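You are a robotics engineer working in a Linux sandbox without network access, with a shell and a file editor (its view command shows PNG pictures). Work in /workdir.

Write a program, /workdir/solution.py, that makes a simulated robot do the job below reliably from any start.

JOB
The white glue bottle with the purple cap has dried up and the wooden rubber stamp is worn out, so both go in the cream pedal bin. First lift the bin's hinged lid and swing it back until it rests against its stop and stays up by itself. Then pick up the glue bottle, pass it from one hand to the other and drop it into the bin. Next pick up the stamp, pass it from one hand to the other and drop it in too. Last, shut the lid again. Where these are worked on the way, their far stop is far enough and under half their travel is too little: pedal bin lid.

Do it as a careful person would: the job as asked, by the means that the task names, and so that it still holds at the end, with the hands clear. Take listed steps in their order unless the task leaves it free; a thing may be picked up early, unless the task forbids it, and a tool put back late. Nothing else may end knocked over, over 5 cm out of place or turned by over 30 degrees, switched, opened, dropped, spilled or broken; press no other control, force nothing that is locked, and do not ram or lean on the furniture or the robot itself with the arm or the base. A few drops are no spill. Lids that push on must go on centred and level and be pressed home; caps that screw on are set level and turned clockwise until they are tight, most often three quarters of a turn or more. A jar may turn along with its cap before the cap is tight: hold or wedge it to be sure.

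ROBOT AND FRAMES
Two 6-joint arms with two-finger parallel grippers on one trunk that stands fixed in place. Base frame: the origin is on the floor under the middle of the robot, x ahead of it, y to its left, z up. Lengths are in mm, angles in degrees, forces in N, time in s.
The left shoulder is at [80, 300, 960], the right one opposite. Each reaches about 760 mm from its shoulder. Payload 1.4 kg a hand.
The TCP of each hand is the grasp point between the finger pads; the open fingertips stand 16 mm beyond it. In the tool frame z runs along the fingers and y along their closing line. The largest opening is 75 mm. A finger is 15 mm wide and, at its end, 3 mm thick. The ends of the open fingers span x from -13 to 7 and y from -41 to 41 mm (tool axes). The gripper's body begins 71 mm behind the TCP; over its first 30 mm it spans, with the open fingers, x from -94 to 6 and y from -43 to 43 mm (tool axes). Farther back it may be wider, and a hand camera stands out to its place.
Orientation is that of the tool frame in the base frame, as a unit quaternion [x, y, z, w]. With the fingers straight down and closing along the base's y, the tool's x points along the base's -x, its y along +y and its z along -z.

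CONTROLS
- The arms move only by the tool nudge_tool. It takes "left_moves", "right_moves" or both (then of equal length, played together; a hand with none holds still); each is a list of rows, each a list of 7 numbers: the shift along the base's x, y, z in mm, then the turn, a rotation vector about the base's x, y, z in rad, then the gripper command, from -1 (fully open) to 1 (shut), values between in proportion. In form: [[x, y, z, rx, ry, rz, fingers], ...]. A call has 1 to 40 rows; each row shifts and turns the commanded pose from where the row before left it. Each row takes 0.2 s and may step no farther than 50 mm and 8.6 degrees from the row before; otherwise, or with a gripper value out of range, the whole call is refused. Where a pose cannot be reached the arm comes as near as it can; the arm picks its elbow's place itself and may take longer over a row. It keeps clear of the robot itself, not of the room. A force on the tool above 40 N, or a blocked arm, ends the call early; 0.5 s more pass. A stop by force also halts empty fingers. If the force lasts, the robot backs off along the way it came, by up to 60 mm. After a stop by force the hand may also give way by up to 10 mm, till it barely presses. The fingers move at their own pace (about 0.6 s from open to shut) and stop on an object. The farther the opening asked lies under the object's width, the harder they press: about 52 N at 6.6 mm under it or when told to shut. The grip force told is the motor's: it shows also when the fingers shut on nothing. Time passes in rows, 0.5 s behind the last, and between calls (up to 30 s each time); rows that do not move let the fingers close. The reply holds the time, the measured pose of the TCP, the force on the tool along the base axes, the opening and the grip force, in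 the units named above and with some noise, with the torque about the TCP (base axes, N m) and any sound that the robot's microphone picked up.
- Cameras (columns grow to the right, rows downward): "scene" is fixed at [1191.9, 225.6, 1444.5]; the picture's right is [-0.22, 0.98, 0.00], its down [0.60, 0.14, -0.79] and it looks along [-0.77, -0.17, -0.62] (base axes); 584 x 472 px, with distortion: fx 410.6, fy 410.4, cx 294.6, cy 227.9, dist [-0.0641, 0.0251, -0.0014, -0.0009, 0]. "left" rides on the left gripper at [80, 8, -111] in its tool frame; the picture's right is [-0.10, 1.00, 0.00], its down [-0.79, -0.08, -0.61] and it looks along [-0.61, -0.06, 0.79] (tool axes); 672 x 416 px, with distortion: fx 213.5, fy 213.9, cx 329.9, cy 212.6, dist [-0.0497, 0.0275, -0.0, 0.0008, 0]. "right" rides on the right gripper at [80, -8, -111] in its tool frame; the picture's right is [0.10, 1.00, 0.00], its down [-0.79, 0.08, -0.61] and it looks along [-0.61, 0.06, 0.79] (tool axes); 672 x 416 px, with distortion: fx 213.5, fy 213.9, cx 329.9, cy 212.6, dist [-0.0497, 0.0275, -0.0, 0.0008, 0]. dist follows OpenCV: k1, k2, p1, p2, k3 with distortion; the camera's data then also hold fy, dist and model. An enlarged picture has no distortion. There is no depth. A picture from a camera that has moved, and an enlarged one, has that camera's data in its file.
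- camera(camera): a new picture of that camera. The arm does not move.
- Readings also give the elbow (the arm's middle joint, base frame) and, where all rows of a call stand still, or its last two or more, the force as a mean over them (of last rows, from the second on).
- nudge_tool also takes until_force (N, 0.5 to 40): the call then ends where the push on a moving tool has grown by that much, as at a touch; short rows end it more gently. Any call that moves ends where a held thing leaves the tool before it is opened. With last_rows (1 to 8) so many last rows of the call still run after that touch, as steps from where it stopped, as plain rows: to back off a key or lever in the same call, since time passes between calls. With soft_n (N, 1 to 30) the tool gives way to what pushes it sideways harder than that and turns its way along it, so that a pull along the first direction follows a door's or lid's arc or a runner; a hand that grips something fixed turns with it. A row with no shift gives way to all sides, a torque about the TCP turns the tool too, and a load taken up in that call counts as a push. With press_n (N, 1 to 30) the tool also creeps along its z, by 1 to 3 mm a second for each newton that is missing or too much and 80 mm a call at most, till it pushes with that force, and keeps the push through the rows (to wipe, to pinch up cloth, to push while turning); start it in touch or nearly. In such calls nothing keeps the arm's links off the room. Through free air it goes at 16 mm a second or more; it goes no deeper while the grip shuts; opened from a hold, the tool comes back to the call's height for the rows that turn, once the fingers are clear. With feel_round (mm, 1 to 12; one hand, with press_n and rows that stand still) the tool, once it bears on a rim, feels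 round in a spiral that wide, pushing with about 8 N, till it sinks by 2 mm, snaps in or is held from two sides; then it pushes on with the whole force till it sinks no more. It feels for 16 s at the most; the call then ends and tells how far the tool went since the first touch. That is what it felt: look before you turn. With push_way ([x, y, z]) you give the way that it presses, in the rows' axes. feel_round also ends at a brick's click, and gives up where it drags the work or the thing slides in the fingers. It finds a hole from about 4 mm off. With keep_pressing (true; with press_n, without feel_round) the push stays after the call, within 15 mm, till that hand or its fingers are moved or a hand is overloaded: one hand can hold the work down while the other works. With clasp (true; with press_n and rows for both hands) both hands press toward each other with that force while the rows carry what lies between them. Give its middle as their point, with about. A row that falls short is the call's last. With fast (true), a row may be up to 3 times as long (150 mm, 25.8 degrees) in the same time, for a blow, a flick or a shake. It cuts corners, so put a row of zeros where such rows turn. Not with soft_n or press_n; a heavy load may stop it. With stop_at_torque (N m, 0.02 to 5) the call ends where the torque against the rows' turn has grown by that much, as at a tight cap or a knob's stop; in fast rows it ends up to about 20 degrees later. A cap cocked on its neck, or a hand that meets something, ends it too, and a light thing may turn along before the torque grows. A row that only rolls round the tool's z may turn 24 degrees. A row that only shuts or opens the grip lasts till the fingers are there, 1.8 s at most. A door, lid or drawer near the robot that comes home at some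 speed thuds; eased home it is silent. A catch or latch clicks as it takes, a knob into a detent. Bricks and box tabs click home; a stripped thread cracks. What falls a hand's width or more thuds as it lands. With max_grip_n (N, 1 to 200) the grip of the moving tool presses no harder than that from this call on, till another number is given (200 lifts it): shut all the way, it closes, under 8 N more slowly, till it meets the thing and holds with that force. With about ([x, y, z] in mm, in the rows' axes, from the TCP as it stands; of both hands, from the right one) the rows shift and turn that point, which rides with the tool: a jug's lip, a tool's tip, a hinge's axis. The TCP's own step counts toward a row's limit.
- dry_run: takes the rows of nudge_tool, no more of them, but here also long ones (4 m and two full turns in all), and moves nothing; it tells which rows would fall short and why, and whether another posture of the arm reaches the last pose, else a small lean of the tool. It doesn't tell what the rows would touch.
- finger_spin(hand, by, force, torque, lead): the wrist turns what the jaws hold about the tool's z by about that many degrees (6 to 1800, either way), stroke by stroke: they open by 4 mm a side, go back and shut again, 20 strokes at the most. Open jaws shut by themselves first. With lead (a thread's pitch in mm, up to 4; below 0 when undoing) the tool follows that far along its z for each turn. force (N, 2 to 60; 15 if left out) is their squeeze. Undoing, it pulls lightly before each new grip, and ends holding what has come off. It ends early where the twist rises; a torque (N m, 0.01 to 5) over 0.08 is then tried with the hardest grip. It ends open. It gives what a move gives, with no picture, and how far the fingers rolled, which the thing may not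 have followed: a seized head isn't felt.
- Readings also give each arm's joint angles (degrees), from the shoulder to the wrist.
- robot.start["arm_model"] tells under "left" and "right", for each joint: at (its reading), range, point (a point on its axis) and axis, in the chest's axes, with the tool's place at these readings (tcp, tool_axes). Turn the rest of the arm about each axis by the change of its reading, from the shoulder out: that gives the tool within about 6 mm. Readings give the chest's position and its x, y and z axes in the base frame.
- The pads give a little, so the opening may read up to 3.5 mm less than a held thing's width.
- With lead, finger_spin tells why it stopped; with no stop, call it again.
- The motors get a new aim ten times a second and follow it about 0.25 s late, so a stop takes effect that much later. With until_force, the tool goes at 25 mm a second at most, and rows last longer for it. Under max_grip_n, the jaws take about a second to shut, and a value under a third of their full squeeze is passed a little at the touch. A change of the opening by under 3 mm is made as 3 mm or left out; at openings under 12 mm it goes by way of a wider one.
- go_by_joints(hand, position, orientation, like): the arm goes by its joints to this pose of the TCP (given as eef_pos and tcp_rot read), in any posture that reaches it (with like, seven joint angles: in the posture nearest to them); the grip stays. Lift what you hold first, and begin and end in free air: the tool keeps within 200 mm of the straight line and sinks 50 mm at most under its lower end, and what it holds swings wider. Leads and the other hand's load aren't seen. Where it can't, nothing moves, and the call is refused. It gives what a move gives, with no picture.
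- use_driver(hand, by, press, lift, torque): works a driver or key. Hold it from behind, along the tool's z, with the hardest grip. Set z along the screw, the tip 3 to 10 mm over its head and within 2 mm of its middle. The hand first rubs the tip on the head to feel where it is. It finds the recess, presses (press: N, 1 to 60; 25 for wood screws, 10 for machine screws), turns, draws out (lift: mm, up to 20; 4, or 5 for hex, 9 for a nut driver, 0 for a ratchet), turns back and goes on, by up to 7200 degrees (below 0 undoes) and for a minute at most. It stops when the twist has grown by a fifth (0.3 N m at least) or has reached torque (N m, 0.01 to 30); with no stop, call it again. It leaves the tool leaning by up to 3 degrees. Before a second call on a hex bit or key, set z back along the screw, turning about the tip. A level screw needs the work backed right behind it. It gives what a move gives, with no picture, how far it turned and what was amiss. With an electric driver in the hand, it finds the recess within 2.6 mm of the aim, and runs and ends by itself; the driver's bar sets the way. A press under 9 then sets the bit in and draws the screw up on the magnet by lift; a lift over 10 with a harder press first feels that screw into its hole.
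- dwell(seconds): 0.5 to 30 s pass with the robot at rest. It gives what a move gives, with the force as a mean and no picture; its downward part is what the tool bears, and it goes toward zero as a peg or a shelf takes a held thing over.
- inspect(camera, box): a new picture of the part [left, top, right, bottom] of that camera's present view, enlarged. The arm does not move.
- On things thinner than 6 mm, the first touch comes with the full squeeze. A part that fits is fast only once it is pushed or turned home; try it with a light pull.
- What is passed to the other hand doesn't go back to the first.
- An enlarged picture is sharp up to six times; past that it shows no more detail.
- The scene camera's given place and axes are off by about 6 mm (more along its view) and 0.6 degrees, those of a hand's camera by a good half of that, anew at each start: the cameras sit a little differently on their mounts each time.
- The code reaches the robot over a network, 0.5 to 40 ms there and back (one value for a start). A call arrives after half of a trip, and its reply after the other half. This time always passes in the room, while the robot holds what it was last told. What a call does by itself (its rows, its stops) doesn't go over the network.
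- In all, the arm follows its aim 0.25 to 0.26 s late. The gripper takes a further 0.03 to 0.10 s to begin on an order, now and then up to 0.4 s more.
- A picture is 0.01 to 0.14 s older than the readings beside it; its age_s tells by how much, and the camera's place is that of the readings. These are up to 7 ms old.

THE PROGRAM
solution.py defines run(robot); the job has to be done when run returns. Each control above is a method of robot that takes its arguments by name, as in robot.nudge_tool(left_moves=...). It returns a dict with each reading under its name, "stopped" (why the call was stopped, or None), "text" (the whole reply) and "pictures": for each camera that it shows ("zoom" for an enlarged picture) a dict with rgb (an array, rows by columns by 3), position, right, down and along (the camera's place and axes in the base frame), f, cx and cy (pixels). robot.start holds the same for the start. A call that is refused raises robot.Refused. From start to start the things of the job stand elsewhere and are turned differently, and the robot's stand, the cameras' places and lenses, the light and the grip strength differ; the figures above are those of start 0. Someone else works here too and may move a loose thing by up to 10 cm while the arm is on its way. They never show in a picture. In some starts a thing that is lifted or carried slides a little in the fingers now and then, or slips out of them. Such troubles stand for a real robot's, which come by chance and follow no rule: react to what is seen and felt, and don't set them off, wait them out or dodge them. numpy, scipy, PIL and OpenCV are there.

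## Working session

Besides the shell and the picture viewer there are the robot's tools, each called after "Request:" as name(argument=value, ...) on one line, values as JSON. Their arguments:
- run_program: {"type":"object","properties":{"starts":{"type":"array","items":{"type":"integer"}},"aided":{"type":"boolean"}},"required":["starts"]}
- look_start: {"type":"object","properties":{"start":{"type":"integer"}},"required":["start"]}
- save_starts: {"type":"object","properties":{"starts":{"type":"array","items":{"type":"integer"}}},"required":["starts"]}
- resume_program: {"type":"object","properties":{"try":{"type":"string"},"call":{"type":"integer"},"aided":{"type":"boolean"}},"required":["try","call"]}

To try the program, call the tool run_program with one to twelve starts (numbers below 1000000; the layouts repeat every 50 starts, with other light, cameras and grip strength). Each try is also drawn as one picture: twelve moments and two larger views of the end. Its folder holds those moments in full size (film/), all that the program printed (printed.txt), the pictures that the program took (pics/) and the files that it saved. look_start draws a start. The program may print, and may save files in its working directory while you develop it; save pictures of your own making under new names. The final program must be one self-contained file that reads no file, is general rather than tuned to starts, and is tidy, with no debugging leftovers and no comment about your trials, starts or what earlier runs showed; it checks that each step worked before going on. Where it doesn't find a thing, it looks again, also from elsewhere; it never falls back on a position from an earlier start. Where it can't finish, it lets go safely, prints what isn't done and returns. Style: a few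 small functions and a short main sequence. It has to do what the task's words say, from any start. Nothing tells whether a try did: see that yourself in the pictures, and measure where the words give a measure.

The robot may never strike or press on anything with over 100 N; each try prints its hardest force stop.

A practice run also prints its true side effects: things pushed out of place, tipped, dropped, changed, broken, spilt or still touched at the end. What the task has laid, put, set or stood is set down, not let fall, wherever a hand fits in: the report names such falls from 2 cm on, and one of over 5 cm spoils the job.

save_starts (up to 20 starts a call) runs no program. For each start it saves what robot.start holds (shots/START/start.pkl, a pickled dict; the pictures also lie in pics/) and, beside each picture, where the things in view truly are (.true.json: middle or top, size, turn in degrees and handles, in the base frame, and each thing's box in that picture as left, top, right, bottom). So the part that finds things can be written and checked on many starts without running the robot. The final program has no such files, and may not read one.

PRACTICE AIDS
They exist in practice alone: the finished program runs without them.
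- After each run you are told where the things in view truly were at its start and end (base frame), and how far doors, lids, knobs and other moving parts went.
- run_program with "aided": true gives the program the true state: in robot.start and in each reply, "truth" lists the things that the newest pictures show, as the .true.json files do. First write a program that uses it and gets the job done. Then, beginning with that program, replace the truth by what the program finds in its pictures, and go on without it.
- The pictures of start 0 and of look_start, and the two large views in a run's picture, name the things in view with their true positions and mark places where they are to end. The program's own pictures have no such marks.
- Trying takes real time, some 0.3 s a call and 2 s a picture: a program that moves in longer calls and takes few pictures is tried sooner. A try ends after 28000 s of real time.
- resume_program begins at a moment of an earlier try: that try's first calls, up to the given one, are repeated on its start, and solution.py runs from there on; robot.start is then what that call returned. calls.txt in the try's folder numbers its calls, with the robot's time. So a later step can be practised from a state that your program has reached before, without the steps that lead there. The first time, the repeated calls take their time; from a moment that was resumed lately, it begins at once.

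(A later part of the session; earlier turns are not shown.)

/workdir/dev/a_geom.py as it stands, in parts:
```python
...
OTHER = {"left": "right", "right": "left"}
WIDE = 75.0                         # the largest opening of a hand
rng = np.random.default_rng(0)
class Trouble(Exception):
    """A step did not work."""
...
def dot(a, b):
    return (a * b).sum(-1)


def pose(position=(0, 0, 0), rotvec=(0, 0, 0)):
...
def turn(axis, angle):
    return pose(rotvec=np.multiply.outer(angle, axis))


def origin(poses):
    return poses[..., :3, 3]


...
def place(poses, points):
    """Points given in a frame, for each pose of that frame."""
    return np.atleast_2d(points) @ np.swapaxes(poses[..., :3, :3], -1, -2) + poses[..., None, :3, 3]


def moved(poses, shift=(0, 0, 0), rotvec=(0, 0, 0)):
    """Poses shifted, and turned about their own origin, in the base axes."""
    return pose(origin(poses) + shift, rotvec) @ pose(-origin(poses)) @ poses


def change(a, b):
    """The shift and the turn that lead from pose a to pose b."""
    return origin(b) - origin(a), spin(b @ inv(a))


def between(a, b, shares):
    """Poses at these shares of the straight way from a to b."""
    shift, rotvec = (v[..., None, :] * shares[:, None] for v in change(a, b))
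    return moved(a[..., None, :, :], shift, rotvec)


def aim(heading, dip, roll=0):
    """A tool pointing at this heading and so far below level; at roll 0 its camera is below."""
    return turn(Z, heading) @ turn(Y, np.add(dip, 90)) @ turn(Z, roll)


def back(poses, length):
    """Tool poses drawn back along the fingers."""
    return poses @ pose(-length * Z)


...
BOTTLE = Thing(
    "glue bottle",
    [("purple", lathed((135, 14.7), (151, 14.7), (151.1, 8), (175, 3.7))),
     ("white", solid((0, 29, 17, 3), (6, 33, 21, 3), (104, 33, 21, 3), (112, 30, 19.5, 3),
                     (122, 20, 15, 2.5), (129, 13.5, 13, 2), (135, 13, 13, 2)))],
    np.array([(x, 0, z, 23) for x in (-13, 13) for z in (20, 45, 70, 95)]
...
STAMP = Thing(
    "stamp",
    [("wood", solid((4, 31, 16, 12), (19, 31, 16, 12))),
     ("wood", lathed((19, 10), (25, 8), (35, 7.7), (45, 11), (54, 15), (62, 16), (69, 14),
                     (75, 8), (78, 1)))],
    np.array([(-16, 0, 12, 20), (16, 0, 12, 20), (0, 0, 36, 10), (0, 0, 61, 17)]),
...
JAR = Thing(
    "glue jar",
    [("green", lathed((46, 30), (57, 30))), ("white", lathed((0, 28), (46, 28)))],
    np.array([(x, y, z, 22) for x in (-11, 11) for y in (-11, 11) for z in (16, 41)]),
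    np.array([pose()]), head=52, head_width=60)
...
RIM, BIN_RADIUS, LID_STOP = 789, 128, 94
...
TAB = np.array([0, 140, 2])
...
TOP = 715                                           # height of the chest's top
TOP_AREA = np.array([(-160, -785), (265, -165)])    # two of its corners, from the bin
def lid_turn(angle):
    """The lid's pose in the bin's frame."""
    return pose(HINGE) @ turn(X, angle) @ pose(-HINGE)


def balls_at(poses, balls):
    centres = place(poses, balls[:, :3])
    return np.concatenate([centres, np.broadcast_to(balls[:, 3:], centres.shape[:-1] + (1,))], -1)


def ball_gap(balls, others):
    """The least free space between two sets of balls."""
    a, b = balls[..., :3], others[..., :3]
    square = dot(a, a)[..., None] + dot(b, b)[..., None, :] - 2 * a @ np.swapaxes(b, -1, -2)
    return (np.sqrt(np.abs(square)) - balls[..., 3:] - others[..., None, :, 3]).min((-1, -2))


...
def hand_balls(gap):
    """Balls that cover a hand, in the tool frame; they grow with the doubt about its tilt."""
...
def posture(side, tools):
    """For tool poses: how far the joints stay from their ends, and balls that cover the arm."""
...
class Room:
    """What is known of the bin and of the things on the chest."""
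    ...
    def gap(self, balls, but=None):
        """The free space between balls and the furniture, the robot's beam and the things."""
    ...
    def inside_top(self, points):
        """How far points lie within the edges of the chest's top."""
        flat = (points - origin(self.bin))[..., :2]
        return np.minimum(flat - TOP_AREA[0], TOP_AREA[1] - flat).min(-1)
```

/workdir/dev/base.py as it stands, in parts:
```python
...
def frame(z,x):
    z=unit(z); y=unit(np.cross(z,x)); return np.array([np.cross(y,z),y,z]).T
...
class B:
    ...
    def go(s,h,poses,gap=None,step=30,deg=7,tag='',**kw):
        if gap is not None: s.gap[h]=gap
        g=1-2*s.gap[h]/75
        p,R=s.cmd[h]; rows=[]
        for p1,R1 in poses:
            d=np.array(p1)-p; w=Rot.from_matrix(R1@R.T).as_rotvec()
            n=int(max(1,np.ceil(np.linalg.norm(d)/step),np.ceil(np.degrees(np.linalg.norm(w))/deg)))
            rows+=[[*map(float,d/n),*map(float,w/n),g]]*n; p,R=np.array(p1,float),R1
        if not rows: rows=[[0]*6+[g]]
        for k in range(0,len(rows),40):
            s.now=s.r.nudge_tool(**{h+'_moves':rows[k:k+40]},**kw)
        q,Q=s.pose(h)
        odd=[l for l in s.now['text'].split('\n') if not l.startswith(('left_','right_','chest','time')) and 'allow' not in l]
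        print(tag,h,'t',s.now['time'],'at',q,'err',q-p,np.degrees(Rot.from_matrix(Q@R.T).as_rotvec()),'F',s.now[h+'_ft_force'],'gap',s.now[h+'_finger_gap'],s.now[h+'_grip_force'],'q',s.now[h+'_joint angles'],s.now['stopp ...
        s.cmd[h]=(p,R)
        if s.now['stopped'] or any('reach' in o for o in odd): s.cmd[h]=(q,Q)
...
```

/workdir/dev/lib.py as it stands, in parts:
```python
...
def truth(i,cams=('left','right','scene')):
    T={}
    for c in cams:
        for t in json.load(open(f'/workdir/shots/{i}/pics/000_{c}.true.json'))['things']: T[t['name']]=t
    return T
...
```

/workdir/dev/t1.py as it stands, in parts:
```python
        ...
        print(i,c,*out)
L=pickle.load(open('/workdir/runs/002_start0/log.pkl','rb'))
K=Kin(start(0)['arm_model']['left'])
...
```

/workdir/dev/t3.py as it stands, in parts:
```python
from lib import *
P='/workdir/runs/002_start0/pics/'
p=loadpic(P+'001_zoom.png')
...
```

```bash
cd /workdir/dev; cat > b_move.py <<'E'
# ---------------------------------------------------------------- moving

class Arms:
    """The two arms: their readings, what they hold, and motion that keeps clear of the room."""

    def __init__(self, robot, room):
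        self.robot, self.room, self.reading = robot, room, robot.start
        self.asked = {side: self.opening(side) for side in OTHER}
        self.loads = {}             # side: (thing, its pose in the tool frame)

    def tool(self, side):
        rotation = Rotation.from_quat(self.reading[side + "_tcp_rot"])
        return pose(self.reading[side + "_eef_pos"], rotation.as_rotvec(degrees=True))

    def opening(self, side):
        return self.reading[side + "_finger_gap"]

    def body(self, side, tools, opening=None):
        """The joints' slack, and balls that cover the arm, the hand and its load."""
        slack, arm = posture(side, tools)
        balls = [arm, balls_at(tools, hand_balls(opening or self.opening(side)))]
        if side in self.loads:
            thing, in_hand = self.loads[side]
            balls.append(balls_at(tools @ in_hand, thing.balls))
        return slack, np.concatenate(balls, -2)

    def margin(self, side, tools, opening=None, but=None):
        """The free space round the arm at each pose; below 0 where it collides or cannot reach."""
        slack, balls = self.body(side, tools, opening)
        other = self.body(OTHER[side], self.tool(OTHER[side]))[1]
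        return np.min([3 * slack, self.room.gap(balls, but), ball_gap(balls, other)], 0)

    def route(self, side, goal, wanted=18):
        """A short, free way to the goal: straight, or through two poses drawn at random."""
        start = self.tool(side)
        shares = np.linspace(0, 1, 13)[1:]
        ends = self.margin(side, np.array([start, goal]))
        for spread in (1, 1, 2, 2, 3, 3, 4, 4, 5, 5):
            size = spread * np.linspace(0, 1, 150)[:, None, None]
            shift = rng.normal(size=(150, 1, 3)) + rng.normal(0, 0.6, (150, 2, 3)) + 0.4 * Z
            vias = moved(between(start, goal, np.array([0.25, 0.75])),
                         35 * size * shift, 7 * size * rng.normal(size=(150, 2, 3)))
            ways = np.concatenate([np.tile(start, (150, 1, 1, 1)), vias, np.tile(goal, (150, 1, 1, 1))], 1)
            shift, rotvec = change(ways[:, :-1], ways[:, 1:])
            for way in ways[np.argsort((norm(shift, axis=-1) + 2 * norm(rotvec, axis=-1)).sum(1))]:
                tools = between(way[:-1], way[1:], shares).reshape(-1, 4, 4)
                away = norm(origin(tools)[:, None] - origin(way[[0, -1]]), axis=-1)
                if (self.margin(side, tools) > np.minimum(wanted, (ends - 2 + away / 8).min(1))).all():
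                    return way[1:]
            wanted -= 1
        raise Trouble(f"no free way for the {side} arm")

    def send(self, side, steps):
        """Play steps (shift, turn) with the opening last asked for."""
        grip = 1 - 2 * min(self.asked[side], WIDE) / WIDE
        rows = np.c_[steps[:, :3], np.radians(steps[:, 3:]), np.full(len(steps), grip)].tolist()
        for first in range(0, len(rows), 40):
            self.reading = self.robot.nudge_tool(**{side + "_moves": rows[first:first + 40]})
            self.check_loads()
            if self.reading["stopped"]:
                raise Trouble(f"the {side} arm was stopped: {self.reading['stopped']}")

    def check_loads(self):
        for side, (thing, _) in list(self.loads.items()):
            if self.opening(side) < 6:
                del self.loads[side]
                raise Trouble(f"the {thing.name} slipped out of the {side} hand")

    def follow(self, side, tools, speed=150):
        """Go through the poses in straight lines, easing in and out."""
        tools = np.array([self.tool(side), *tools])
        shift, rotvec = change(tools[:-1], tools[1:])
        rows = np.maximum(norm(shift, axis=1) / (0.2 * speed), norm(rotvec, axis=1) / 8) + 1e-6
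        marks = np.r_[0, np.cumsum(rows)]
        pace = np.r_[0.3, 0.7, np.ones(int(marks[-1])), 0.7, 0.3] if marks[-1] > 0.5 else np.ones(1)
        stops = np.interp(np.r_[0, np.cumsum(pace)] / pace.sum() * marks[-1], marks, range(len(marks)))
        leg = np.minimum(stops.astype(int), len(rows) - 1)
        share = (stops - leg)[:, None]
        way = moved(tools[leg], share * shift[leg], share * rotvec[leg])
        self.send(side, np.hstack(change(way[:-1], way[1:])))

    def settle(self, side, goal):
        """Make up for the sag and friction of the joints."""
        for _ in range(3):
            if norm(origin(goal) - origin(self.tool(side))) > 1.5:
                self.follow(side, [goal], speed=50)

    def go(self, side, goal):
        self.follow(side, self.route(side, goal))

    def grip(self, side, opening):
        """Ask for an opening and tell the one that was reached."""
        self.loads.pop(side, None)
        self.asked[side] = opening
        self.send(side, np.zeros((2, 6)))
        return self.opening(side)


# ---------------------------------------------------------------- choosing poses

REST = {"left": pose((330, 380, 1010)) @ aim(-10, 40), "right": pose((380, -330, 1040)) @ aim(0, 50)}


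def best(candidates, margins, costs, what):
    """The candidate with enough free space and the least cost."""
    if not (margins > 0).any():
        raise Trouble(f"no room to {what}")
    return candidates[np.where(margins > 0, costs - 3 * np.minimum(margins, 25), np.inf).argmin()]


def hover(grasps):
    """The pose from which a hand comes down to a grasp on the chest."""
    return moved(back(grasps, 45), 30 * Z)


def head_grasp(arms, side, thing, at):
    """A grasp across the thing's head, in the thing's frame, and the opening to come with."""
    heading, dip, short = np.meshgrid(np.arange(0, 360, 7.5), np.arange(0, 166, 7.5), (0, 5, 9))
    grasps = (pose(thing.head * Z) @ aim(heading, dip) @ pose(-short[..., None] * Z)).reshape(-1, 4, 4)
    tools, opening = at @ grasps, thing.head_width + 30
    steep = np.degrees(np.arcsin(np.clip(-tools[:, 2, 2], -1, 1)))
    costs = (0.6 * np.abs(steep - 70) + 60 * np.abs(tools[:, 2, 1]) + 3.5 * short.ravel()
             + 0.15 * norm(change(REST[side], tools)[1], axis=-1))
    keep = (steep > 35) & (posture(side, tools)[0] > 2)
    margins = np.minimum(arms.margin(side, tools[keep], opening, thing),
                         arms.margin(side, hover(tools[keep]), opening, thing))
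    return best(grasps[keep], margins, costs[keep], f"grasp the {thing.name}"), opening


def meeting(arms, count=60000):
    """Where the right hand offers its load, and the left hand's grasp in the thing's frame.

    The thing is offered as upright as can be and low over the chest, where a fall does no harm.
    """
    room, (thing, in_hand) = arms.room, arms.loads["right"]
    corner = np.r_[origin(room.bin)[:2] + TOP_AREA.diagonal(), TOP]
    tilt = rng.normal(0, 1, (count, 3)) * (1, 1, 0) * rng.choice([20, 70], (count, 1))
    middle = corner + rng.uniform((10, -260, 70), (220, -30, 260), (count, 3))
    held = pose(middle, tilt) @ turn(Z, rng.uniform(0, 360, count)) @ pose(-thing.head / 2 * Z)
    dip = rng.uniform(-180, 0, count)
    grasps = pose(thing.foot * Z) @ aim(rng.choice([0, 180], count), dip)
    giver, taker = held @ inv(in_hand), held @ grasps
    stages = [("right", giver), ("right", back(giver, 70)), ("left", taker), ("left", back(taker, 80))]
    slack = np.min([posture(side, tools)[0] for side, tools in stages], 0)
    costs = (0.25 * norm(tilt, axis=1) + 0.25 * middle[:, 2]
             - 0.4 * np.minimum(room.inside_top(middle), 130) - np.minimum(slack, 20))
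    keep = np.flatnonzero(slack > 8)
    keep = keep[np.argsort(costs[keep])[:4000]]
    right, right_away, left, left_away = (
        np.concatenate([posture(side, tools[keep])[1], balls_at(tools[keep], hand_balls(WIDE))], 1)
        for side, tools in stages)
    load = balls_at(held[keep], thing.balls)
    margins = np.min([room.gap(balls) - 12 for balls in (right, right_away, left, left_away, load)]
                     + [1.5 * ball_gap(right, left), ball_gap(right, left_away), ball_gap(right_away, left)], 0)
    chosen = best(keep, margins, costs[keep], f"pass the {thing.name}")
    return giver[chosen], grasps[chosen]


def over_bin(arms, count=6000):
    """A pose of the left hand that holds its load inside the bin's mouth."""
    thing, in_hand = arms.loads["left"]
    turns = aim(*rng.uniform((-70, 20, -90), (40, 90, 90), (count, 3)).T)
    offset = rng.uniform((-20, -10, -60), (20, 30, 40), (count, 3))
    tools = moved(turns, origin(arms.room.bin) + offset - place(turns @ in_hand, thing.head / 2 * Z)[:, 0])
    margins = np.min([arms.margin("left", moved(tools, up * Z), WIDE) for up in (0, 50, 100)], 0)
    costs = 0.3 * offset[:, 2] + 0.2 * norm(change(arms.tool("left"), tools)[1], axis=-1)
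    return best(tools, margins - 5, costs, f"hold the {thing.name} in the bin")


def at_tab(angle):
    """The left hand's pose, in the bin's frame, with the lid's tab between its fingers."""
    share = np.asarray(angle) / LID_STOP
    return lid_turn(angle) @ pose(TAB + (-15, 9, 0)) @ aim(-45 + 12 * share, 18 - 18 * share, -90)


E
cat > t6.py <<'E'
from lib import *
import time,sys
exec(open('a_geom.py').read()+open('b_move.py').read())
class Fake:
    def __init__(s,st): s.start=st; s.r=dict(st); s.n=0
    def nudge_tool(s,**k):
        (n,rows),=k.items(); h=n[:-6]; r=s.r=dict(s.r)
        for row in rows:
            assert norm(row[:3])<50 and norm(row[3:6])<np.radians(8.6)
            r[h+'_eef_pos']=np.add(r[h+'_eef_pos'],row[:3]); r[h+'_tcp_rot']=(Rot.from_rotvec(row[3:6])*Rot.from_quat(r[h+'_tcp_rot'])).as_quat()
            r[h+'_finger_gap']=max(30,(1-row[6])*37.5); s.n+=1
        return r
def hd(T): z=T[:3,2]; return np.array([np.degrees(np.arctan2(z[1],z[0])),np.degrees(np.arcsin(-z[2]))]).round()
for i in map(int,sys.argv[1:]):
    T=truth(i); room=Room(); f=Fake(start(i)); a=Arms(f,room); t0=time.time()
    room.bin=pose([*T['pedal bin']['centre'][:2],RIM])
    for th,n in ((BOTTLE,'glue bottle'),(STAMP,'rubber stamp'),(JAR,'glue jar')): room.things[th]=pose([*T[n]['centre'][:2],TOP],T[n]['yaw']*Z)
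    for h in OTHER: a.follow(h,[REST[h]])
    print(i,'lid slack',posture('left',room.bin@at_tab(np.arange(0,95,2)))[0].min().round())
    room.lid_angle=94
    for th in (BOTTLE,STAMP):
      try:
        at=room.things[th]; g,o=head_grasp(a,'right',th,at); a.go('right',hover(at@g)); m=a.margin('right',at@g,o,th)
        a.follow('right',[at@g]); a.grip('right',0); a.loads['right']=(th,inv(g)); del room.things[th]; a.follow('right',[moved(at@g,35*Z)])
        gi,gr=meeting(a); n0=f.n; a.go('right',gi); n1=f.n; H=gi@inv(g); a.go('left',back(H@gr,80)); a.follow('left',[H@gr]); a.grip('left',0); a.grip('right',o)
        mm=ball_gap(a.body('left',H@gr)[1],a.body('right',gi)[1])
        a.follow('right',[back(gi,70)]); a.loads['left']=(th,inv(gr)); a.go('right',REST['right'])
        d=over_bin(a); n2=f.n; a.go('left',moved(d,100*Z)); n3=f.n; a.follow('left',[d]); a.grip('left',75); a.follow('left',[moved(d,100*Z)]); a.go('left',REST['left'])
        print('  pick',hd(at@g),m.round(),'meet',origin(H).round(),'in',room.inside_top(place(H,th.head/2*Z)).round(),'tilt',np.degrees(np.arccos(H[2,2])).round(),hd(gi),hd(H@gr),hd(gr)[1],'gap',mm.round(),'drop',(origin(d)-origin(room.bin)).round(),hd(d),'rows',n1-n0,n3-n2,round(time.time()-t0))
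      except Trouble as e: print('  ',e); break
E
python3 t6.py 0 1 2 4 5 10 16 17 19
```

```text
0 lid slack 14.0
  pick [ 3. 68.] 93.0 meet [ 481. -119.  803.] in [40.] tilt 64.0 [57. 39.] [-28.  19.] -6.0 gap 40.0 drop [ 7. 28. -7.] [-25.  55.] rows 14 29 2
  pick [-2. 68.] 43.0 meet [ 484. -150.  833.] in [52.] tilt 42.0 [85. 25.] [-43.  14.] -13.0 gap 13.0 drop [ -4.  45. -42.] [32. 69.] rows 15 26 5
1 lid slack 9.0
  pick [ 0. 52.] 46.0 meet [473. -29. 813.] in [103.] tilt 50.0 [76. 76.] [-20.  20.] -8.0 gap 31.0 drop [-25.  22.  -8.] [-30.  64.] rows 14 33 3
  pick [ 0. 68.] 43.0 meet [379. -40. 816.] in [14.] tilt 54.0 [103.  51.] [-59.  31.] -23.0 gap 20.0 drop [ -6.  42. -51.] [-2. 81.] rows 10 21 5
2 lid slack 16.0
  pick [-1. 52.] 51.0 meet [ 585. -156.  805.] in [162.] tilt 26.0 [60. 37.] [-22.   9.] -7.0 gap 24.0 drop [-5. 32. -8.] [-37.  64.] rows 9 26 3
  pick [ 3. 68.] 43.0 meet [ 494. -158.  828.] in [69.] tilt 34.0 [67. 58.] [-42.  10.] -19.0 gap 20.0 drop [  5.  16. -39.] [-17.  73.] rows 8 21 5
4 lid slack 14.0
  pick [ 1. 68.] 60.0 meet [ 566. -164.  881.] in [207.] tilt 42.0 [34. 51.] [-20.  -9.] -5.0 gap 32.0 drop [-15.  27. -14.] [-36.  60.] rows 11 36 4
   no free way for the left arm
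5 lid slack 14.0
  pick [-3. 67.] 55.0 meet [ 434. -166.  829.] in [105.] tilt 36.0 [68. 38.] [-40.  23.] -2.0 gap 15.0 drop [ 2. 36. -4.] [-11.  53.] rows 10 25 3
  pick [ 2. 67.] 43.0 meet [ 435. -153.  888.] in [104.] tilt 57.0 [62. 44.] [-21.  12.] -9.0 gap 19.0 drop [ -5.  40. -46.] [ 0. 75.] rows 13 26 5
10 lid slack 7.0
  pick [ 3. 67.] 39.0 meet [478. -72. 829.] in [144.] tilt 50.0 [77. 62.] [-36.  29.] -2.0 gap 23.0 drop [-23.  20. -12.] [-31.  67.] rows 16 30 3
  pick [-21.  68.] 26.0 meet [541. -97. 878.] in [211.] tilt 46.0 [83. 26.] [-32.  14.] -17.0 gap 18.0 drop [-33.  20. -52.] [-55.  87.] rows 15 32 6
16 lid slack 10.0
  pick [-4. 67.] 63.0 meet [ 347. -108.  784.] in [29.] tilt 36.0 [74. 47.] [-59.  27.] -8.0 gap 24.0 drop [-14.  21. -11.] [-69.  61.] rows 10 24 3
  pick [-2. 67.] 41.0 meet [ 465. -149.  866.] in [141.] tilt 19.0 [54. 70.] [-11.   6.] -8.0 gap 16.0 drop [-18.  42. -53.] [34. 79.] rows 8 33 6
17 lid slack 16.0
  pick [79. 52.] 26.0 meet [ 619. -175.  815.] in [189.] tilt 25.0 [19. 51.] [-29.   3.] -9.0 gap 29.0 drop [-2. 31. -6.] [-25.  60.] rows 15 34 3
  pick [-3. 68.] 43.0 meet [ 552. -182.  869.] in [126.] tilt 45.0 [69. 41.] [-18.   7.] -14.0 gap 20.0 drop [ -0.  35. -45.] [ 8. 74.] rows 9 26 5
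19 lid slack 16.0
  pick [75. 45.] 26.0 meet [ 508. -221.  827.] in [138.] tilt 27.0 [53. 33.] [-29.   5.] -15.0 gap 37.0 drop [-1. 31. -2.] [-49.  54.] rows 11 31 3
  pick [-4. 68.] 43.0 meet [ 516. -141.  869.] in [137.] tilt 42.0 [66. 36.] [-29.   9.] -13.0 gap 14.0 drop [ 11.  30. -43.] [-15.  74.] rows 12 24 5
```

```bash
cd /workdir/dev; cat > c_see0.py <<'E'
class View:
    def __init__(self, picture):
        axes = Rotation.from_matrix(np.array([picture[k] for k in ("right", "down", "along")]).T)
        self.pose = pose(picture["position"], axes.as_rotvec(degrees=True))
        self.focal = np.array([picture["f"], picture.get("fy", picture["f"])])
        self.centre = np.array([picture["cx"], picture["cy"]])
        self.dist = np.array(picture.get("dist", np.zeros(5)), float)
        self.size = np.array(picture["rgb"].shape[1::-1])
    def pixels(self, points):
        local = place(inv(self.pose), points)
        flat = local[..., :2] / np.maximum(local[..., 2:], 10)
        square = np.minimum(dot(flat, flat), 4)[..., None]
        return self.centre + self.focal * flat * (1 + square * (self.dist[0] + square * self.dist[1]))
E
cat > aided.py <<'E'
import pickle
np.set_printoptions(precision=1,suppress=True,linewidth=170)
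class Spy:
    def __init__(s,r): s.r=r; s.start=r.start; s.T={}; s.log=[]; s.last=r.start; s.tr(r.start)
    def tr(s,r):
        for t in r.get('truth',[]): s.T[t['name']]=t
    def nudge_tool(s,**k):
        r=s.last=s.r.nudge_tool(**k); h=list(k)[0][:-6]
        odd=[l for l in r['text'].split('\n') if not l.startswith(('left_','right_','chest','time')) and 'allow' not in l]
        print('   ',h,len(k[h+'_moves']),'t',r['time'],r[h+'_eef_pos'],'F',r[h+'_ft_force'],'gap',r['left_finger_gap'],r['right_finger_gap'],r[h+'_grip_force'],r['stopped'] or '',odd or '')
        return r
    def look(s,cam,pt,rad,tag,wide=False):
        if cam=='scene' and not wide: p=s.start['pictures']['scene']
        else:
            r=s.r.camera(camera=cam); s.tr(r); p=r['pictures'][cam]; s.keep(tag,cam,p)
        if not rad: return
        v=View(p); c=v.pixels(pt)[0]; h=np.clip(rad*v.focal[0]/place(inv(v.pose),pt)[0,2]/v.size[1],1/12,.5)*v.size
        c=np.clip(c,h,v.size-h); r=s.r.inspect(camera=cam,box=[int(a) for a in np.r_[c-h,c+h]]); s.tr(r); s.keep(tag,cam+'z',r['pictures']['zoom'])
    def keep(s,tag,cam,p):
        p=dict(p); p['rgb']=cv2.imencode('.png',p['rgb'])[1]
        s.log.append(dict(tag=tag,cam=cam,pic=p,truth=dict(s.T),now={k:v for k,v in s.last.items() if k!='pictures'},guess=getattr(s,'guess',None)))
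NAMES={BOTTLE:'glue bottle',STAMP:'rubber stamp',JAR:'glue jar'}
def run(robot):
    r=Spy(robot)
    try: job(r)
    except Trouble as e:
        print('TROUBLE',e); robot.dwell(seconds=1); r.look('scene',None,0,'trouble',True); r.look('right',None,0,'trouble',True)
        for n in ('glue bottle','rubber stamp'): print(r.T[n]); r.look('scene',np.array(r.T[n]['centre']),120,'trouble '+n)
    finally: pickle.dump(r.log,open('log.pkl','wb'))
def job(r):
    room=Room(); a=Arms(r,room)
    room.bin=pose([*r.T['pedal bin']['centre'][:2],RIM])
    def tp(th): t=r.T[NAMES[th]]; return pose([*t['centre'][:2],TOP],t['yaw']*Z)
    for th in NAMES: room.things[th]=tp(th)
    for h in OTHER: a.follow(h,[moved(a.tool(h),60*Z),REST[h]])
    for h in ('scene','left','right'): r.look(h,None,0,'rest',True)
    for h in OTHER: r.look(h,place(a.tool(h),16*Z)[0],35,'tips')
    r.look('scene',origin(room.bin),170,'bin')
    for th in NAMES: r.look('scene',place(room.things[th],th.head/2*Z)[0],120,'find '+th.name)
    def swing(a0,a1):
        r.guess=room.bin@lid_turn(a0); tab=place(r.guess,TAB)[0]; g=room.bin@at_tab(a0)
        a.go('left',moved(back(g,55),r.guess[:3,2]*35)); r.look('left',tab,75,f'tabfar {a0}')
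        a.follow('left',[back(g,45)]); a.grip('left',45); a.follow('left',[back(g,15)],60); r.look('left',tab,55,f'tabnear {a0}')
        a.follow('left',[g],50); a.settle('left',g); a.grip('left',20); r.look('left',tab,55,f'tab {a0}')
        an=np.linspace(a0,a1,25)
        for k in range(0,24,8):
            a.follow('left',room.bin@at_tab(an[k+1:k+9]),80); r.guess=room.bin@lid_turn(an[k+8]); r.look('left',place(r.guess,TAB)[0],55,f'tab {an[k+8]}'); print('LID',an[k+8],r.T['pedal bin lid']['now'],r.T['pedal bin']['centre'])
        a.grip('left',45); a.follow('left',[back(a.tool('left'),55)],100); room.lid_angle=a1; a.asked['left']=75; a.go('left',REST['left'])
        r.look('scene',origin(room.bin)+100*Z,250,f'lid {a1}',True); r.look('left',None,0,f'lid {a1}'); print('LID',r.T['pedal bin lid']['now'])
    swing(0,94)
    for th in (BOTTLE,STAMP):
        rad=th.head*.7+20
        for _ in range(3):
            at=r.guess=room.things[th]; g,o=head_grasp(a,'right',th,at); a.go('right',hover(at@g)); r.look('right',place(at,th.head*.6*Z)[0],rad,'hover '+th.name)
            room.things[th]=tp(th)
            if norm(origin(at)-origin(tp(th)))<3: break
            print('MOVED',origin(at),origin(tp(th)))
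        a.asked['right']=o; a.follow('right',[at@g],80); a.settle('right',at@g); r.look('right',place(at,th.head*.7*Z)[0],rad*.8,'atgrasp '+th.name)
        print('GRIP',a.grip('right',0)); a.loads['right']=(th,inv(g)); del room.things[th]; a.follow('right',[moved(at@g,35*Z)],80)
        gi,gr=meeting(a); a.go('right',gi); H=r.guess=a.tool('right')@inv(g); r.look('right',place(H,th.head*.6*Z)[0],rad,'held '+th.name)
        a.go('left',back(H@gr,80)); r.look('left',place(H,th.head*.5*Z)[0],rad,'offer '+th.name)
        t=r.T[NAMES[th]]; print('OFFER err',t['centre']-place(H,t['size'][2]/2*Z)[0],t,np.degrees(np.arccos(H[2,2])))
        a.follow('left',[H@gr],80); a.settle('left',H@gr); r.look('left',place(H,th.head*.4*Z)[0],rad,'take '+th.name); print('GRIP2',a.grip('left',0)); r.look('scene',origin(H),200,'both '+th.name)
        a.loads['left']=(th,inv(gr)); a.grip('right',75)
        a.follow('right',[back(a.tool('right'),70)],100); a.go('right',REST['right'])
        d=over_bin(a); a.go('left',moved(d,100*Z)); a.follow('left',[d],100); r.look('left',None,0,'inbin '+th.name); a.grip('left',75); r.look('left',None,0,'dropped '+th.name); a.follow('left',[moved(d,100*Z)]); a.go('left',REST['left'])
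    swing(94,0)
E
cat a_geom.py b_move.py c_see0.py aided.py > ../solution.py
```

```text
(no output)
```

Request:
run_program(starts=[0], aided=true)

```text
start 0: the program ran to its end; ended at 128 s after 107 calls; force stops 0; side effects: spare glue bottle on the floor; rubber stamp is still touched; spare glue bottle was dropped, not set down; picture: runs/004_start0/film.png
truly, at the start (base frame, mm): pedal bin lid middle [590.0, 221.0, 803.0], turned to -0.0 degrees (shut 0.0, open 94.0); glue bottle middle [514.0, -109.0, 802.0], turned -162.0 degrees; rubber stamp middle [617.0, -227.0, 754.0], turned -130.0 degrees; top chest drawer middle [581.0, -269.0, 608.0], slid to 0.0 (shut 0.0, open 290.0); glue jar lid middle [720.0, -210.0, 767.0], turned -90.0 degrees; glue jar middle [720.0, -210.0, 742.0], turned -90.0 degrees; pedal bin middle [590.0, 220.0, 612.0], turned 180.0 degrees
truly, at the end (base frame, mm): pedal bin lid middle [590.0, 221.0, 803.0], turned to -0.0 degrees (shut 0.0, open 94.0); rubber stamp middle [698.0, 245.0, 835.0], turned -158.0 degrees; pedal bin middle [590.0, 220.0, 612.0], turned 180.0 degrees; pedal middle [590.0, 370.0, 479.0], turned to -0.0 degrees (shut 0.0, open 6.0)
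truly, parts that move: pedal bin lid turns from 0 (shut) to 94 (open) degrees: -0 at the start, -0 to 60.8 on the way, -0 at the end; top chest drawer slides from 0 (shut) to 290 (open) mm: 0 at the start, 0 to 0 on the way, 0 at the end; pedal turns from 0 (shut) to 6 (open) degrees: -0 at the start, -0 to -0 on the way, -0 at the end; second chest drawer slides from 0 (shut) to 290 (open) mm: 0 at the start, 0 to 0 on the way, 0 at the end
 74.5 49.9  
    left 2 t 77.1 [623.1, 246.3, 853.5] F [-2.5, 0.0, 4.7] gap 74.8 74.5 0.2  
    left 6 t 78.8 [560.1, 247.0, 856.1] F [0.3, 0.7, -2.2] gap 75.0 74.5 0.0  ['heard: thud, thud']
    left 14 t 82.2 [333.7, 381.4, 1017.3] F [1.8, 0.1, -3.1] gap 75.0 74.5 0.1  
    right 14 t 85.6 [600.5, -228.7, 851.8] F [-13.6, -4.2, -1.5] gap 75.0 74.5 0.0  
    right 8 t 87.8 [619.1, -226.0, 776.2] F [2.5, 0.0, 1.0] gap 75.0 61.5 0.1  
    right 1 t 88.5 [613.2, -226.8, 764.3] F [5.1, 1.2, -0.7] gap 75.0 61.5 0.0  
    right 5 t 90.0 [614.0, -226.5, 768.7] F [6.9, 0.9, -2.2] gap 75.0 61.5 0.0  
    right 4 t 91.3 [617.0, -227.5, 774.3] F [-0.3, 0.1, -1.2] gap 75.0 61.5 0.1  
    right 2 t 93.0 [617.5, -226.6, 778.1] F [-3.0, -1.8, -0.8] gap 75.0 29.3 51.1  
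GRIP 29.3
    right 5 t 94.5 [617.8, -226.6, 807.9] F [-7.2, -0.4, -2.6] gap 75.0 29.3 51.9  
    right 18 t 99.1 [475.6, -220.6, 845.1] F [5.9, -1.1, -2.9] gap 75.0 29.3 51.8  
    left 22 t 104.2 [445.7, -120.5, 849.1] F [-2.9, 2.5, 1.5] gap 75.0 29.3 0.0  
OFFER err [ 0.7 -4.6 -1.1] {'name': 'rubber stamp', 'centre': [480.0, -210.0, 830.0], 'size': [62.0, 32.0, 78.0], 'yaw': 129.0, 'tilt': 47, 'foot_top_z': [779.0, 881.0]} 48.113468801841904
    left 9 t 106.6 [483.9, -185.6, 814.0] F [-0.7, 1.6, 0.9] gap 75.0 29.3 0.1  
    left 1 t 107.3 [484.0, -184.5, 811.4] F [-4.2, 5.0, 1.9] gap 75.0 29.3 0.1  
    left 2 t 108.7 [483.4, -184.5, 810.6] F [-2.8, 4.2, 1.8] gap 29.7 29.3 51.8  
GRIP2 29.7
    right 2 t 110.0 [475.1, -220.3, 846.1] F [0.7, 0.7, -1.0] gap 29.4 75.0 0.1  
    right 7 t 111.9 [472.4, -250.6, 905.9] F [0.7, 0.8, -2.3] gap 29.4 75.0 0.0  
    right 19 t 116.3 [383.2, -332.0, 1048.7] F [2.2, 0.7, 2.3] gap 29.4 75.0 0.0  
    left 24 t 123.8 [602.8, 252.6, 866.5] F [-9.9, 0.7, 3.2] gap 29.3 75.0 52.4  
    left 9 t 126.6 [684.4, 271.6, 838.0] F [-0.1, 0.7, 0.4] gap 29.3 75.0 51.7 stopped in row 9 (left hand): the arm was blocked; the commanded pose is now the measured one ['stops so far: 1', 'stopped in row 9 (left hand): the arm was blocked; the commanded pose is now the measured one']
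TROUBLE the left arm was stopped: stopped in row 9 (left hand): the arm was blocked; the commanded pose is now the measured one
{'name': 'glue bottle', 'centre': [964.0, 326.0, 21.0], 'size': [66.0, 42.0, 175.0], 'yaw': -122.0, 'tilt': 90, 'foot_top_z': [-2.0, 43.0]}
{'name': 'rubber stamp', 'centre': [698.0, 245.0, 835.0], 'size': [62.0, 32.0, 78.0], 'yaw': -158.0, 'tilt': 89, 'foot_top_z': [800.0, 869.0]}
```

```bash
cd /workdir; head -52 runs/004_start0/printed.txt | cut -c1-200; cat > dev/show.py <<'E'
import sys,pickle,cv2,numpy as np,re,glob
# show.py run-glob tag-regex cam-regex cols scale
ims=[]
for d in sorted(sum([glob.glob('/workdir/runs/'+g+'/log.pkl') for g in sys.argv[1].split(',')],[])):
  for k,e in enumerate(pickle.load(open(d,'rb'))):
    if re.search(sys.argv[2],e['tag']) and re.fullmatch(sys.argv[3],e['cam']):
        im=cv2.imdecode(e['pic']['rgb'],1)[:,:,::-1]; c=np.zeros((476,672,3),np.uint8); c[:im.shape[0],:im.shape[1]]=im[:476,:672]
        for uv in e.get('dots',[]): cv2.circle(c,(int(uv[0]),int(uv[1])),2,(0,255,0),-1)
        s=float(sys.argv[5]); c=cv2.resize(c,None,fx=s,fy=s,interpolation=cv2.INTER_AREA)
        cv2.putText(c,d.split('/')[3].split('start')[1]+f' {k} '+e['tag'][:30]+e.get('note',''),(3,c.shape[0]-5),0,0.45,(0,255,255),1); ims.append(c)
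n=int(sys.argv[4]); print(len(ims))
while len(ims)%n: ims.append(ims[0]*0)
cv2.imwrite('/workdir/view/a.png',np.vstack([np.hstack(ims[k:k+n]) for k in range(0,len(ims),n)]))
E
python3 dev/show.py '004*' '^tab' 'leftz' 3 0.6
```

```text
    left 12 t 2.9 [330.0, 379.9, 1010.2] F [3.7, -0.3, -0.1] gap 75.0 75.0 0.1  
    right 10 t 5.5 [379.7, -330.0, 1039.9] F [2.8, 1.1, 1.6] gap 75.0 75.0 0.0  
    left 13 t 9.0 [537.1, 407.5, 844.5] F [-5.1, -3.6, 2.5] gap 75.0 75.0 0.1  
    left 5 t 10.6 [544.7, 399.4, 806.4] F [-3.9, -1.9, 2.3] gap 75.0 75.0 0.1  
    left 2 t 11.7 [544.7, 399.3, 806.0] F [-3.1, -1.8, 2.6] gap 45.0 75.0 0.2  
    left 6 t 13.4 [563.8, 378.4, 797.2] F [-3.9, -0.8, 1.9] gap 45.0 75.0 0.1  
    left 5 t 15.0 [575.5, 369.8, 791.5] F [-3.5, 0.2, 1.7] gap 45.0 75.0 0.0  
    left 2 t 16.1 [576.4, 369.9, 791.1] F [-4.6, -1.7, 3.3] gap 20.0 75.0 0.0  
    left 13 t 19.3 [575.0, 334.3, 918.0] F [0.5, 1.9, -2.4] gap 20.1 75.0 0.9  
LID 31.333333333333332 25.5 [590.0, 220.0, 612.0]
    left 14 t 22.6 [575.2, 215.8, 1033.4] F [-2.3, 1.6, -4.5] gap 20.0 75.0 0.0  
LID 62.666666666666664 60.8 [590.0, 220.0, 612.0]
    left 13 t 26.0 [575.9, 70.0, 1076.9] F [0.9, 1.0, -0.6] gap 20.0 75.0 0.0  ['heard: thud']
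LID 94.0 -0.0 [590.0, 220.0, 612.0]
    left 2 t 27.2 [575.8, 70.1, 1076.9] F [-2.3, 2.6, -2.1] gap 45.0 75.0 0.0  
    left 6 t 28.9 [533.1, 66.7, 1097.4] F [4.6, -2.3, 1.8] gap 45.0 75.0 0.1  
    left 16 t 32.6 [327.8, 383.5, 1018.5] F [0.9, -2.1, 1.7] gap 75.0 75.0 0.1  
LID -0.0
    right 13 t 35.9 [497.8, -111.3, 933.6] F [-6.1, -3.2, -2.2] gap 75.0 75.0 0.0  
    right 8 t 38.1 [513.9, -106.2, 861.1] F [0.3, 0.5, 1.1] gap 75.0 59.0 0.1  
    right 1 t 38.8 [514.8, -109.2, 855.8] F [3.6, 2.4, 1.5] gap 75.0 59.0 0.0  
    right 1 t 39.5 [514.4, -109.4, 855.5] F [2.9, 1.6, 0.5] gap 75.0 59.0 0.2  
    right 1 t 40.2 [514.2, -108.9, 855.3] F [3.4, 1.5, -0.1] gap 75.0 59.0 0.0  
    right 2 t 41.6 [514.4, -108.8, 855.4] F [2.1, 1.9, 0.6] gap 75.0 29.0 51.5  
GRIP 29.0
    right 6 t 43.4 [504.9, -113.1, 872.8] F [0.1, -0.1, -5.4] gap 75.0 29.0 52.1  
    right 14 t 47.0 [534.7, -255.4, 871.5] F [5.1, -1.3, -1.2] gap 75.0 29.0 51.7  
    left 23 t 52.5 [491.4, -116.8, 834.7] F [-4.6, 3.1, 3.8] gap 75.0 29.0 0.1  
OFFER err [ 2.9 -5.6  1.3] {'name': 'glue bottle', 'centre': [540.0, -217.0, 839.0], 'size': [66.0, 42.0, 175.0], 'yaw': 141.0, 'tilt': 52, 'foot_top_z': [754.0, 923.0]} 52.48439391224377
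    left 9 t 54.9 [541.9, -176.2, 813.8] F [-4.5, 5.0, 2.6] gap 75.0 29.0 0.1  
    left 1 t 55.6 [539.7, -178.5, 814.1] F [1.7, -0.8, 0.5] gap 75.0 29.0 0.0  
    left 1 t 56.3 [539.3, -178.5, 811.9] F [1.0, -0.7, 1.8] gap 75.0 29.0 0.0  
    left 2 t 57.7 [539.1, -178.5, 811.4] F [-0.3, 0.9, 2.9] gap 41.6 29.0 51.8  
GRIP2 41.6
    right 2 t 59.2 [534.9, -250.7, 876.3] F [-1.8, 1.0, -1.1] gap 41.6 74.5 0.1  
    right 7 t 61.1 [520.3, -288.0, 928.9] F [-5.3, 2.3, -3.0] gap 41.6 74.5 0.1  
    right 15 t 64.6 [382.1, -329.4, 1048.6] F [3.0, -0.6, 2.7] gap 41.6 74.5 0.1  
    left 29 t 73.8 [578.4, 244.2, 899.7] F [-7.7, -0.6, -3.4] gap 41.5 74.5 51.7  
    left 8 t 76.0 [626.2, 248.0, 858.9] F [-1.0, 0.4, 6.8] gap 41.2 74.5 49.9  
    left 2 t 77.1 [623.1, 246.3, 853.5] F [-2.5, 0.0, 4.7] gap 74.8 74.5 0.2  
    left 6 t 78.8 [560.1, 247.0, 856.1] F [0.3, 0.7, -2.2] gap 75.0 74.5 0.0  ['heard: thud, thud']
    left 14 t 82.2 [333.7, 381.4, 1017.3] F [1.8, 0.1, -3.1] gap 75.0 74.5 0.1  
    right 14 t 85.6 [600.5, -228.7, 851.8] F [-13.6, -4.2, -1.5] gap 75.0 74.5 0.0  
    right 8 t 87.8 [619.1, -226.0, 776.2] F [2.5, 0.0, 1.0] gap 75.0 61.5 0.1  
    right 1 t 88.5 [613.2, -226.8, 764.3] F [5.1, 1.2, -0.7] gap 75.0 61.5 0.0  
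    right 5 t 90.0 [614.0, -226.5, 768.7] F [6.9, 0.9, -2.2] gap 75.0 61.5 0.0  
    right 4 t 91.3 [617.0, -227.5, 774.3] F [-0.3, 0.1, -1.2] gap 75.0 61.5 0.1  
    right 2 t 93.0 [617.5, -226.6, 778.1] F [-3.0, -1.8, -0.8] gap 75.0 29.3 51.1  
GRIP 29.3
    right 5 t 94.5 [617.8, -226.6, 807.9] F [-7.2, -0.4, -2.6] gap 75.0 29.3 51.9  
    right 18 t 99.1 [475.6, -220.6, 845.1] F [5.9, -1.1, -2.9] gap 75.0 29.3 51.8  
    left 22 t 104.2 [445.7, -120.5, 849.1] F [-2.9, 2.5, 1.5] gap 75.0 29.3 0.0  
6
```

View /workdir/view/a.png

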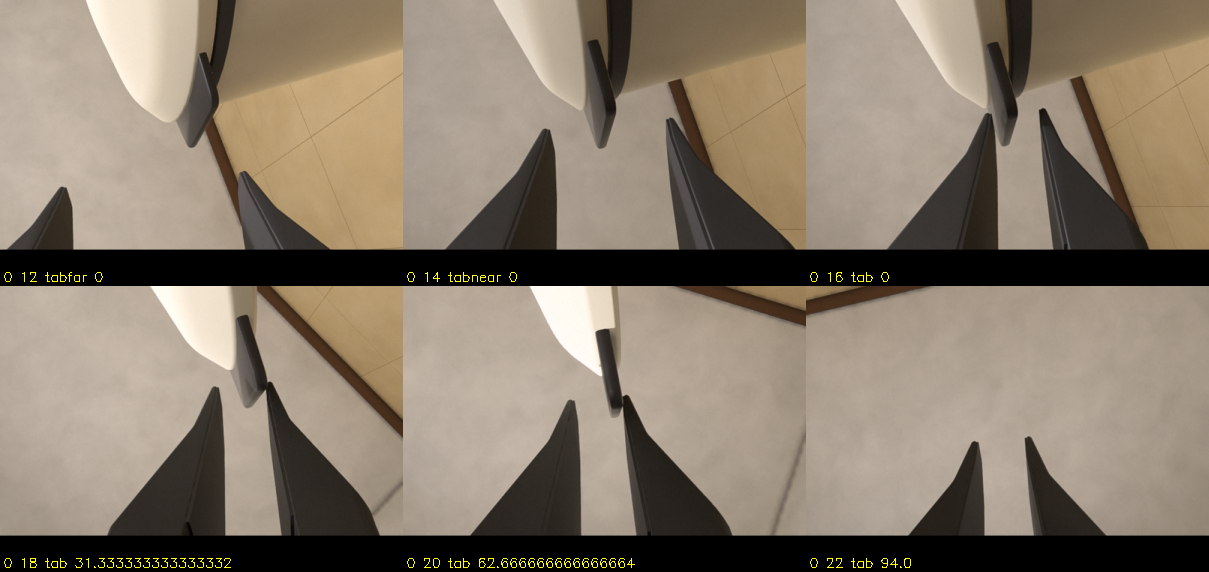

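```bash
cd /workdir; cat > dev/p3.py <<'E'
def run(robot):
    b=B(robot); h='right'; R=aim(0,68); P=np.array([617,-380,850.])
    def dw():
        b.now=robot.dwell(seconds=0.5); print('dwell',b.pose(h)[0]-b.cmd[h][0],b.now[h+'_ft_force'])
    b.go(h,[([380,-330,1040],aim(0,50))]); b.go(h,[(P,R)]); dw()
    P=P-[0,0,75]; b.go(h,[(P,R)],gap=62,step=16,tag='down'); dw(); dw()
    b.go(h,[],tag='zero')
    for d in (-1,-1,-2,-5,2,2,2,5,5,10,-10,-10): P=P+[0,0,d]; b.go(h,[(P,R)],tag=f'dz{d}')
    for d in (2,2,5,-2,-2,-5): P=P+[d,d,0]; b.go(h,[(P,R)],tag=f'dxy{d}')
    b.go(h,[],gap=30,tag='grip'); dw()
    P=P+[0,0,2]; b.go(h,[(P,R)],tag='dz2')
    b.go(h,[],gap=0,tag='grip'); dw()
    for d,s in ((60,5),(-60,5),(60,15),(-60,15),(60,30),(-60,30)): P=P+[0,0,d]; b.go(h,[(P,R)],step=s,tag=f'dz{d} {s}'); dw()
E
sed -i "s/,'q',s.now\[h+'_joint angles'\]//" dev/base.py; cat dev/base.py dev/p3.py > solution.py
```

```text
(no output)
```

Request:
run_program(starts=[0], aided=true)

```text
start 0: the program ran to its end; ended at 44 s after 42 calls; force stops 0; side effects: none; picture: runs/005_start0/film.png
truly, at the start (base frame, mm): pedal bin lid middle [590.0, 221.0, 803.0], turned to -0.0 degrees (shut 0.0, open 94.0); glue bottle middle [514.0, -109.0, 802.0], turned -162.0 degrees; rubber stamp middle [617.0, -227.0, 754.0], turned -130.0 degrees; top chest drawer middle [581.0, -269.0, 608.0], slid to 0.0 (shut 0.0, open 290.0); glue jar lid middle [720.0, -210.0, 767.0], turned -90.0 degrees; glue jar middle [720.0, -210.0, 742.0], turned -90.0 degrees; pedal bin middle [590.0, 220.0, 612.0], turned 180.0 degrees
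truly, at the end (base frame, mm): pedal bin lid middle [590.0, 221.0, 803.0], turned to -0.0 degrees (shut 0.0, open 94.0); glue bottle middle [514.0, -109.0, 802.0], turned -162.0 degrees; rubber stamp middle [617.0, -227.0, 754.0], turned -130.0 degrees; glue jar lid middle [720.0, -210.0, 767.0], turned -90.0 degrees; glue jar middle [720.0, -210.0, 742.0], turned -90.0 degrees; top chest drawer middle [581.0, -269.0, 608.0], slid to 0.0 (shut 0.0, open 290.0); second chest drawer middle [581.0, -269.0, 465.0], slid to 0.0 (shut 0.0, open 290.0); pedal bin middle [590.0, 220.0, 612.0], turned 180.0 degrees
truly, parts that move: pedal bin lid turns from 0 (shut) to 94 (open) degrees: -0 at the start, -0 to -0 on the way, -0 at the end; top chest drawer slides from 0 (shut) to 290 (open) mm: 0 at the start, 0 to 0 on the way, 0 at the end; second chest drawer slides from 0 (shut) to 290 (open) mm: 0 at the start, 0 to 0 on the way, 0 at the end
-5.4] [ 0.3  0.5 -0.2] F [-7.1, 0.8, -1.8] gap 62.0 0.0  
dz10 right t 17.1 at [ 613.4 -377.5  781.9] err [ -3.6   2.5 -10.1] [ 0.3  0.8 -0.3] F [5.5, -0.9, -2.4] gap 62.0 0.1  
dz-10 right t 17.9 at [ 615.7 -377.6  779.4] err [-1.3  2.4 -2.6] [ 0.2  0.2 -0.2] F [4.7, -1.2, 1.0] gap 62.0 0.1  
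dz-10 right t 18.8 at [ 617.  -378.3  774.6] err [0.  1.7 2.6] [ 0.2 -0.3 -0.2] F [9.5, -1.2, 0.1] gap 62.0 0.1  
dxy2 right t 19.6 at [ 620.  -377.4  777.3] err [1.  0.6 5.3] [ 0.1 -0.6 -0.1] F [-13.9, 2.4, 1.7] gap 62.0 0.0  
dxy2 right t 20.3 at [ 621.1 -376.3  776.9] err [ 0.1 -0.3  4.9] [ 0.1 -0.5 -0.1] F [-9.3, 0.3, 0.0] gap 62.0 0.1  
dxy5 right t 21.0 at [ 626.6 -372.3  777.4] err [ 0.6 -1.3  5.4] [ 0.1 -0.7  0.1] F [-10.4, -0.1, 1.3] gap 62.0 0.1  
dxy-2 right t 21.8 at [ 622.7 -373.   771.1] err [-1.3  0.  -0.9] [ 0.2  0.1 -0.1] F [-7.9, 1.2, 0.8] gap 62.0 0.0  
dxy-2 right t 22.5 at [ 618.8 -374.   766.1] err [-3.2  1.  -5.9] [ 0.2  0.9 -0.1] F [12.7, -1.8, -1.8] gap 62.0 0.1  
dxy-5 right t 23.2 at [ 612.2 -376.6  763.1] err [-4.8  3.4 -8.9] [ 0.3  1.3 -0.2] F [13.5, -1.8, -1.5] gap 62.0 0.0  
grip right t 24.1 at [ 612.  -376.7  762.7] err [-5.   3.3 -9.3] [ 0.3  1.4 -0.2] F [2.4, -0.8, -1.6] gap 30.0 0.0  
dwell [-5.   3.2 -9.2] [3.5, 0.7, -0.6]
dz2 right t 25.9 at [ 613.  -377.1  765. ] err [-4.   2.9 -9. ] [ 0.3  1.1 -0.2] F [-2.0, -0.3, -1.2] gap 30.0 0.0  
grip right t 26.8 at [ 613.4 -377.1  765.5] err [-3.6  2.9 -8.5] [ 0.2  1.  -0.2] F [7.1, -0.5, -1.1] gap 0.0 40.0  
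dwell [-3.6  2.9 -8.5] [6.2, -1.0, -0.7]
dz60 5 right t 30.7 at [ 614.3 -377.9  827.2] err [-2.7  2.1 -6.8] [ 0.2  0.7 -0.2] F [-10.1, 2.3, -2.1] gap 0.0 40.2  
dwell [-2.2  2.1 -5.2] [-4.1, 1.6, -1.4]
dz-60 5 right t 34.6 at [ 619.4 -378.9  784.4] err [ 2.4  1.1 10.4] [-0.  -1.  -0.4] F [0.0, 0.5, 1.5] gap 0.0 40.1  
dwell [ 2.4  1.1 10.3] [0.3, 0.1, 1.4]
dz60 15 right t 37.0 at [ 614.  -378.6  826.6] err [-3.   1.4 -7.4] [ 0.2  0.8 -0.3] F [-10.6, 1.9, -2.3] gap 0.0 39.9  
dwell [-2.4  1.6 -6.2] [-2.6, 1.5, -0.9]
dz-60 15 right t 39.3 at [ 620.6 -379.6  784.5] err [ 3.6  0.4 10.5] [-0.  -1.1 -0.4] F [4.9, 0.0, 1.8] gap 0.0 40.1  
dwell [ 3.4  0.6 10.2] [0.3, 0.4, 1.0]
dz60 30 right t 41.2 at [ 614.3 -378.6  825.8] err [-2.7  1.4 -8.2] [ 0.2  0.8 -0.3] F [-6.3, 0.7, -2.0] gap 0.0 40.3  
dwell [-2.5  1.4 -7.9] [-2.1, 1.4, -2.0]
dz-60 30 right t 43.1 at [ 619.7 -379.3  784. ] err [ 2.7  0.7 10. ] [-0.  -0.8 -0.4] F [-5.1, 1.1, 1.0] gap 0.0 40.0  
dwell [2.6 0.7 9.9] [-1.5, 0.7, 1.4]
```

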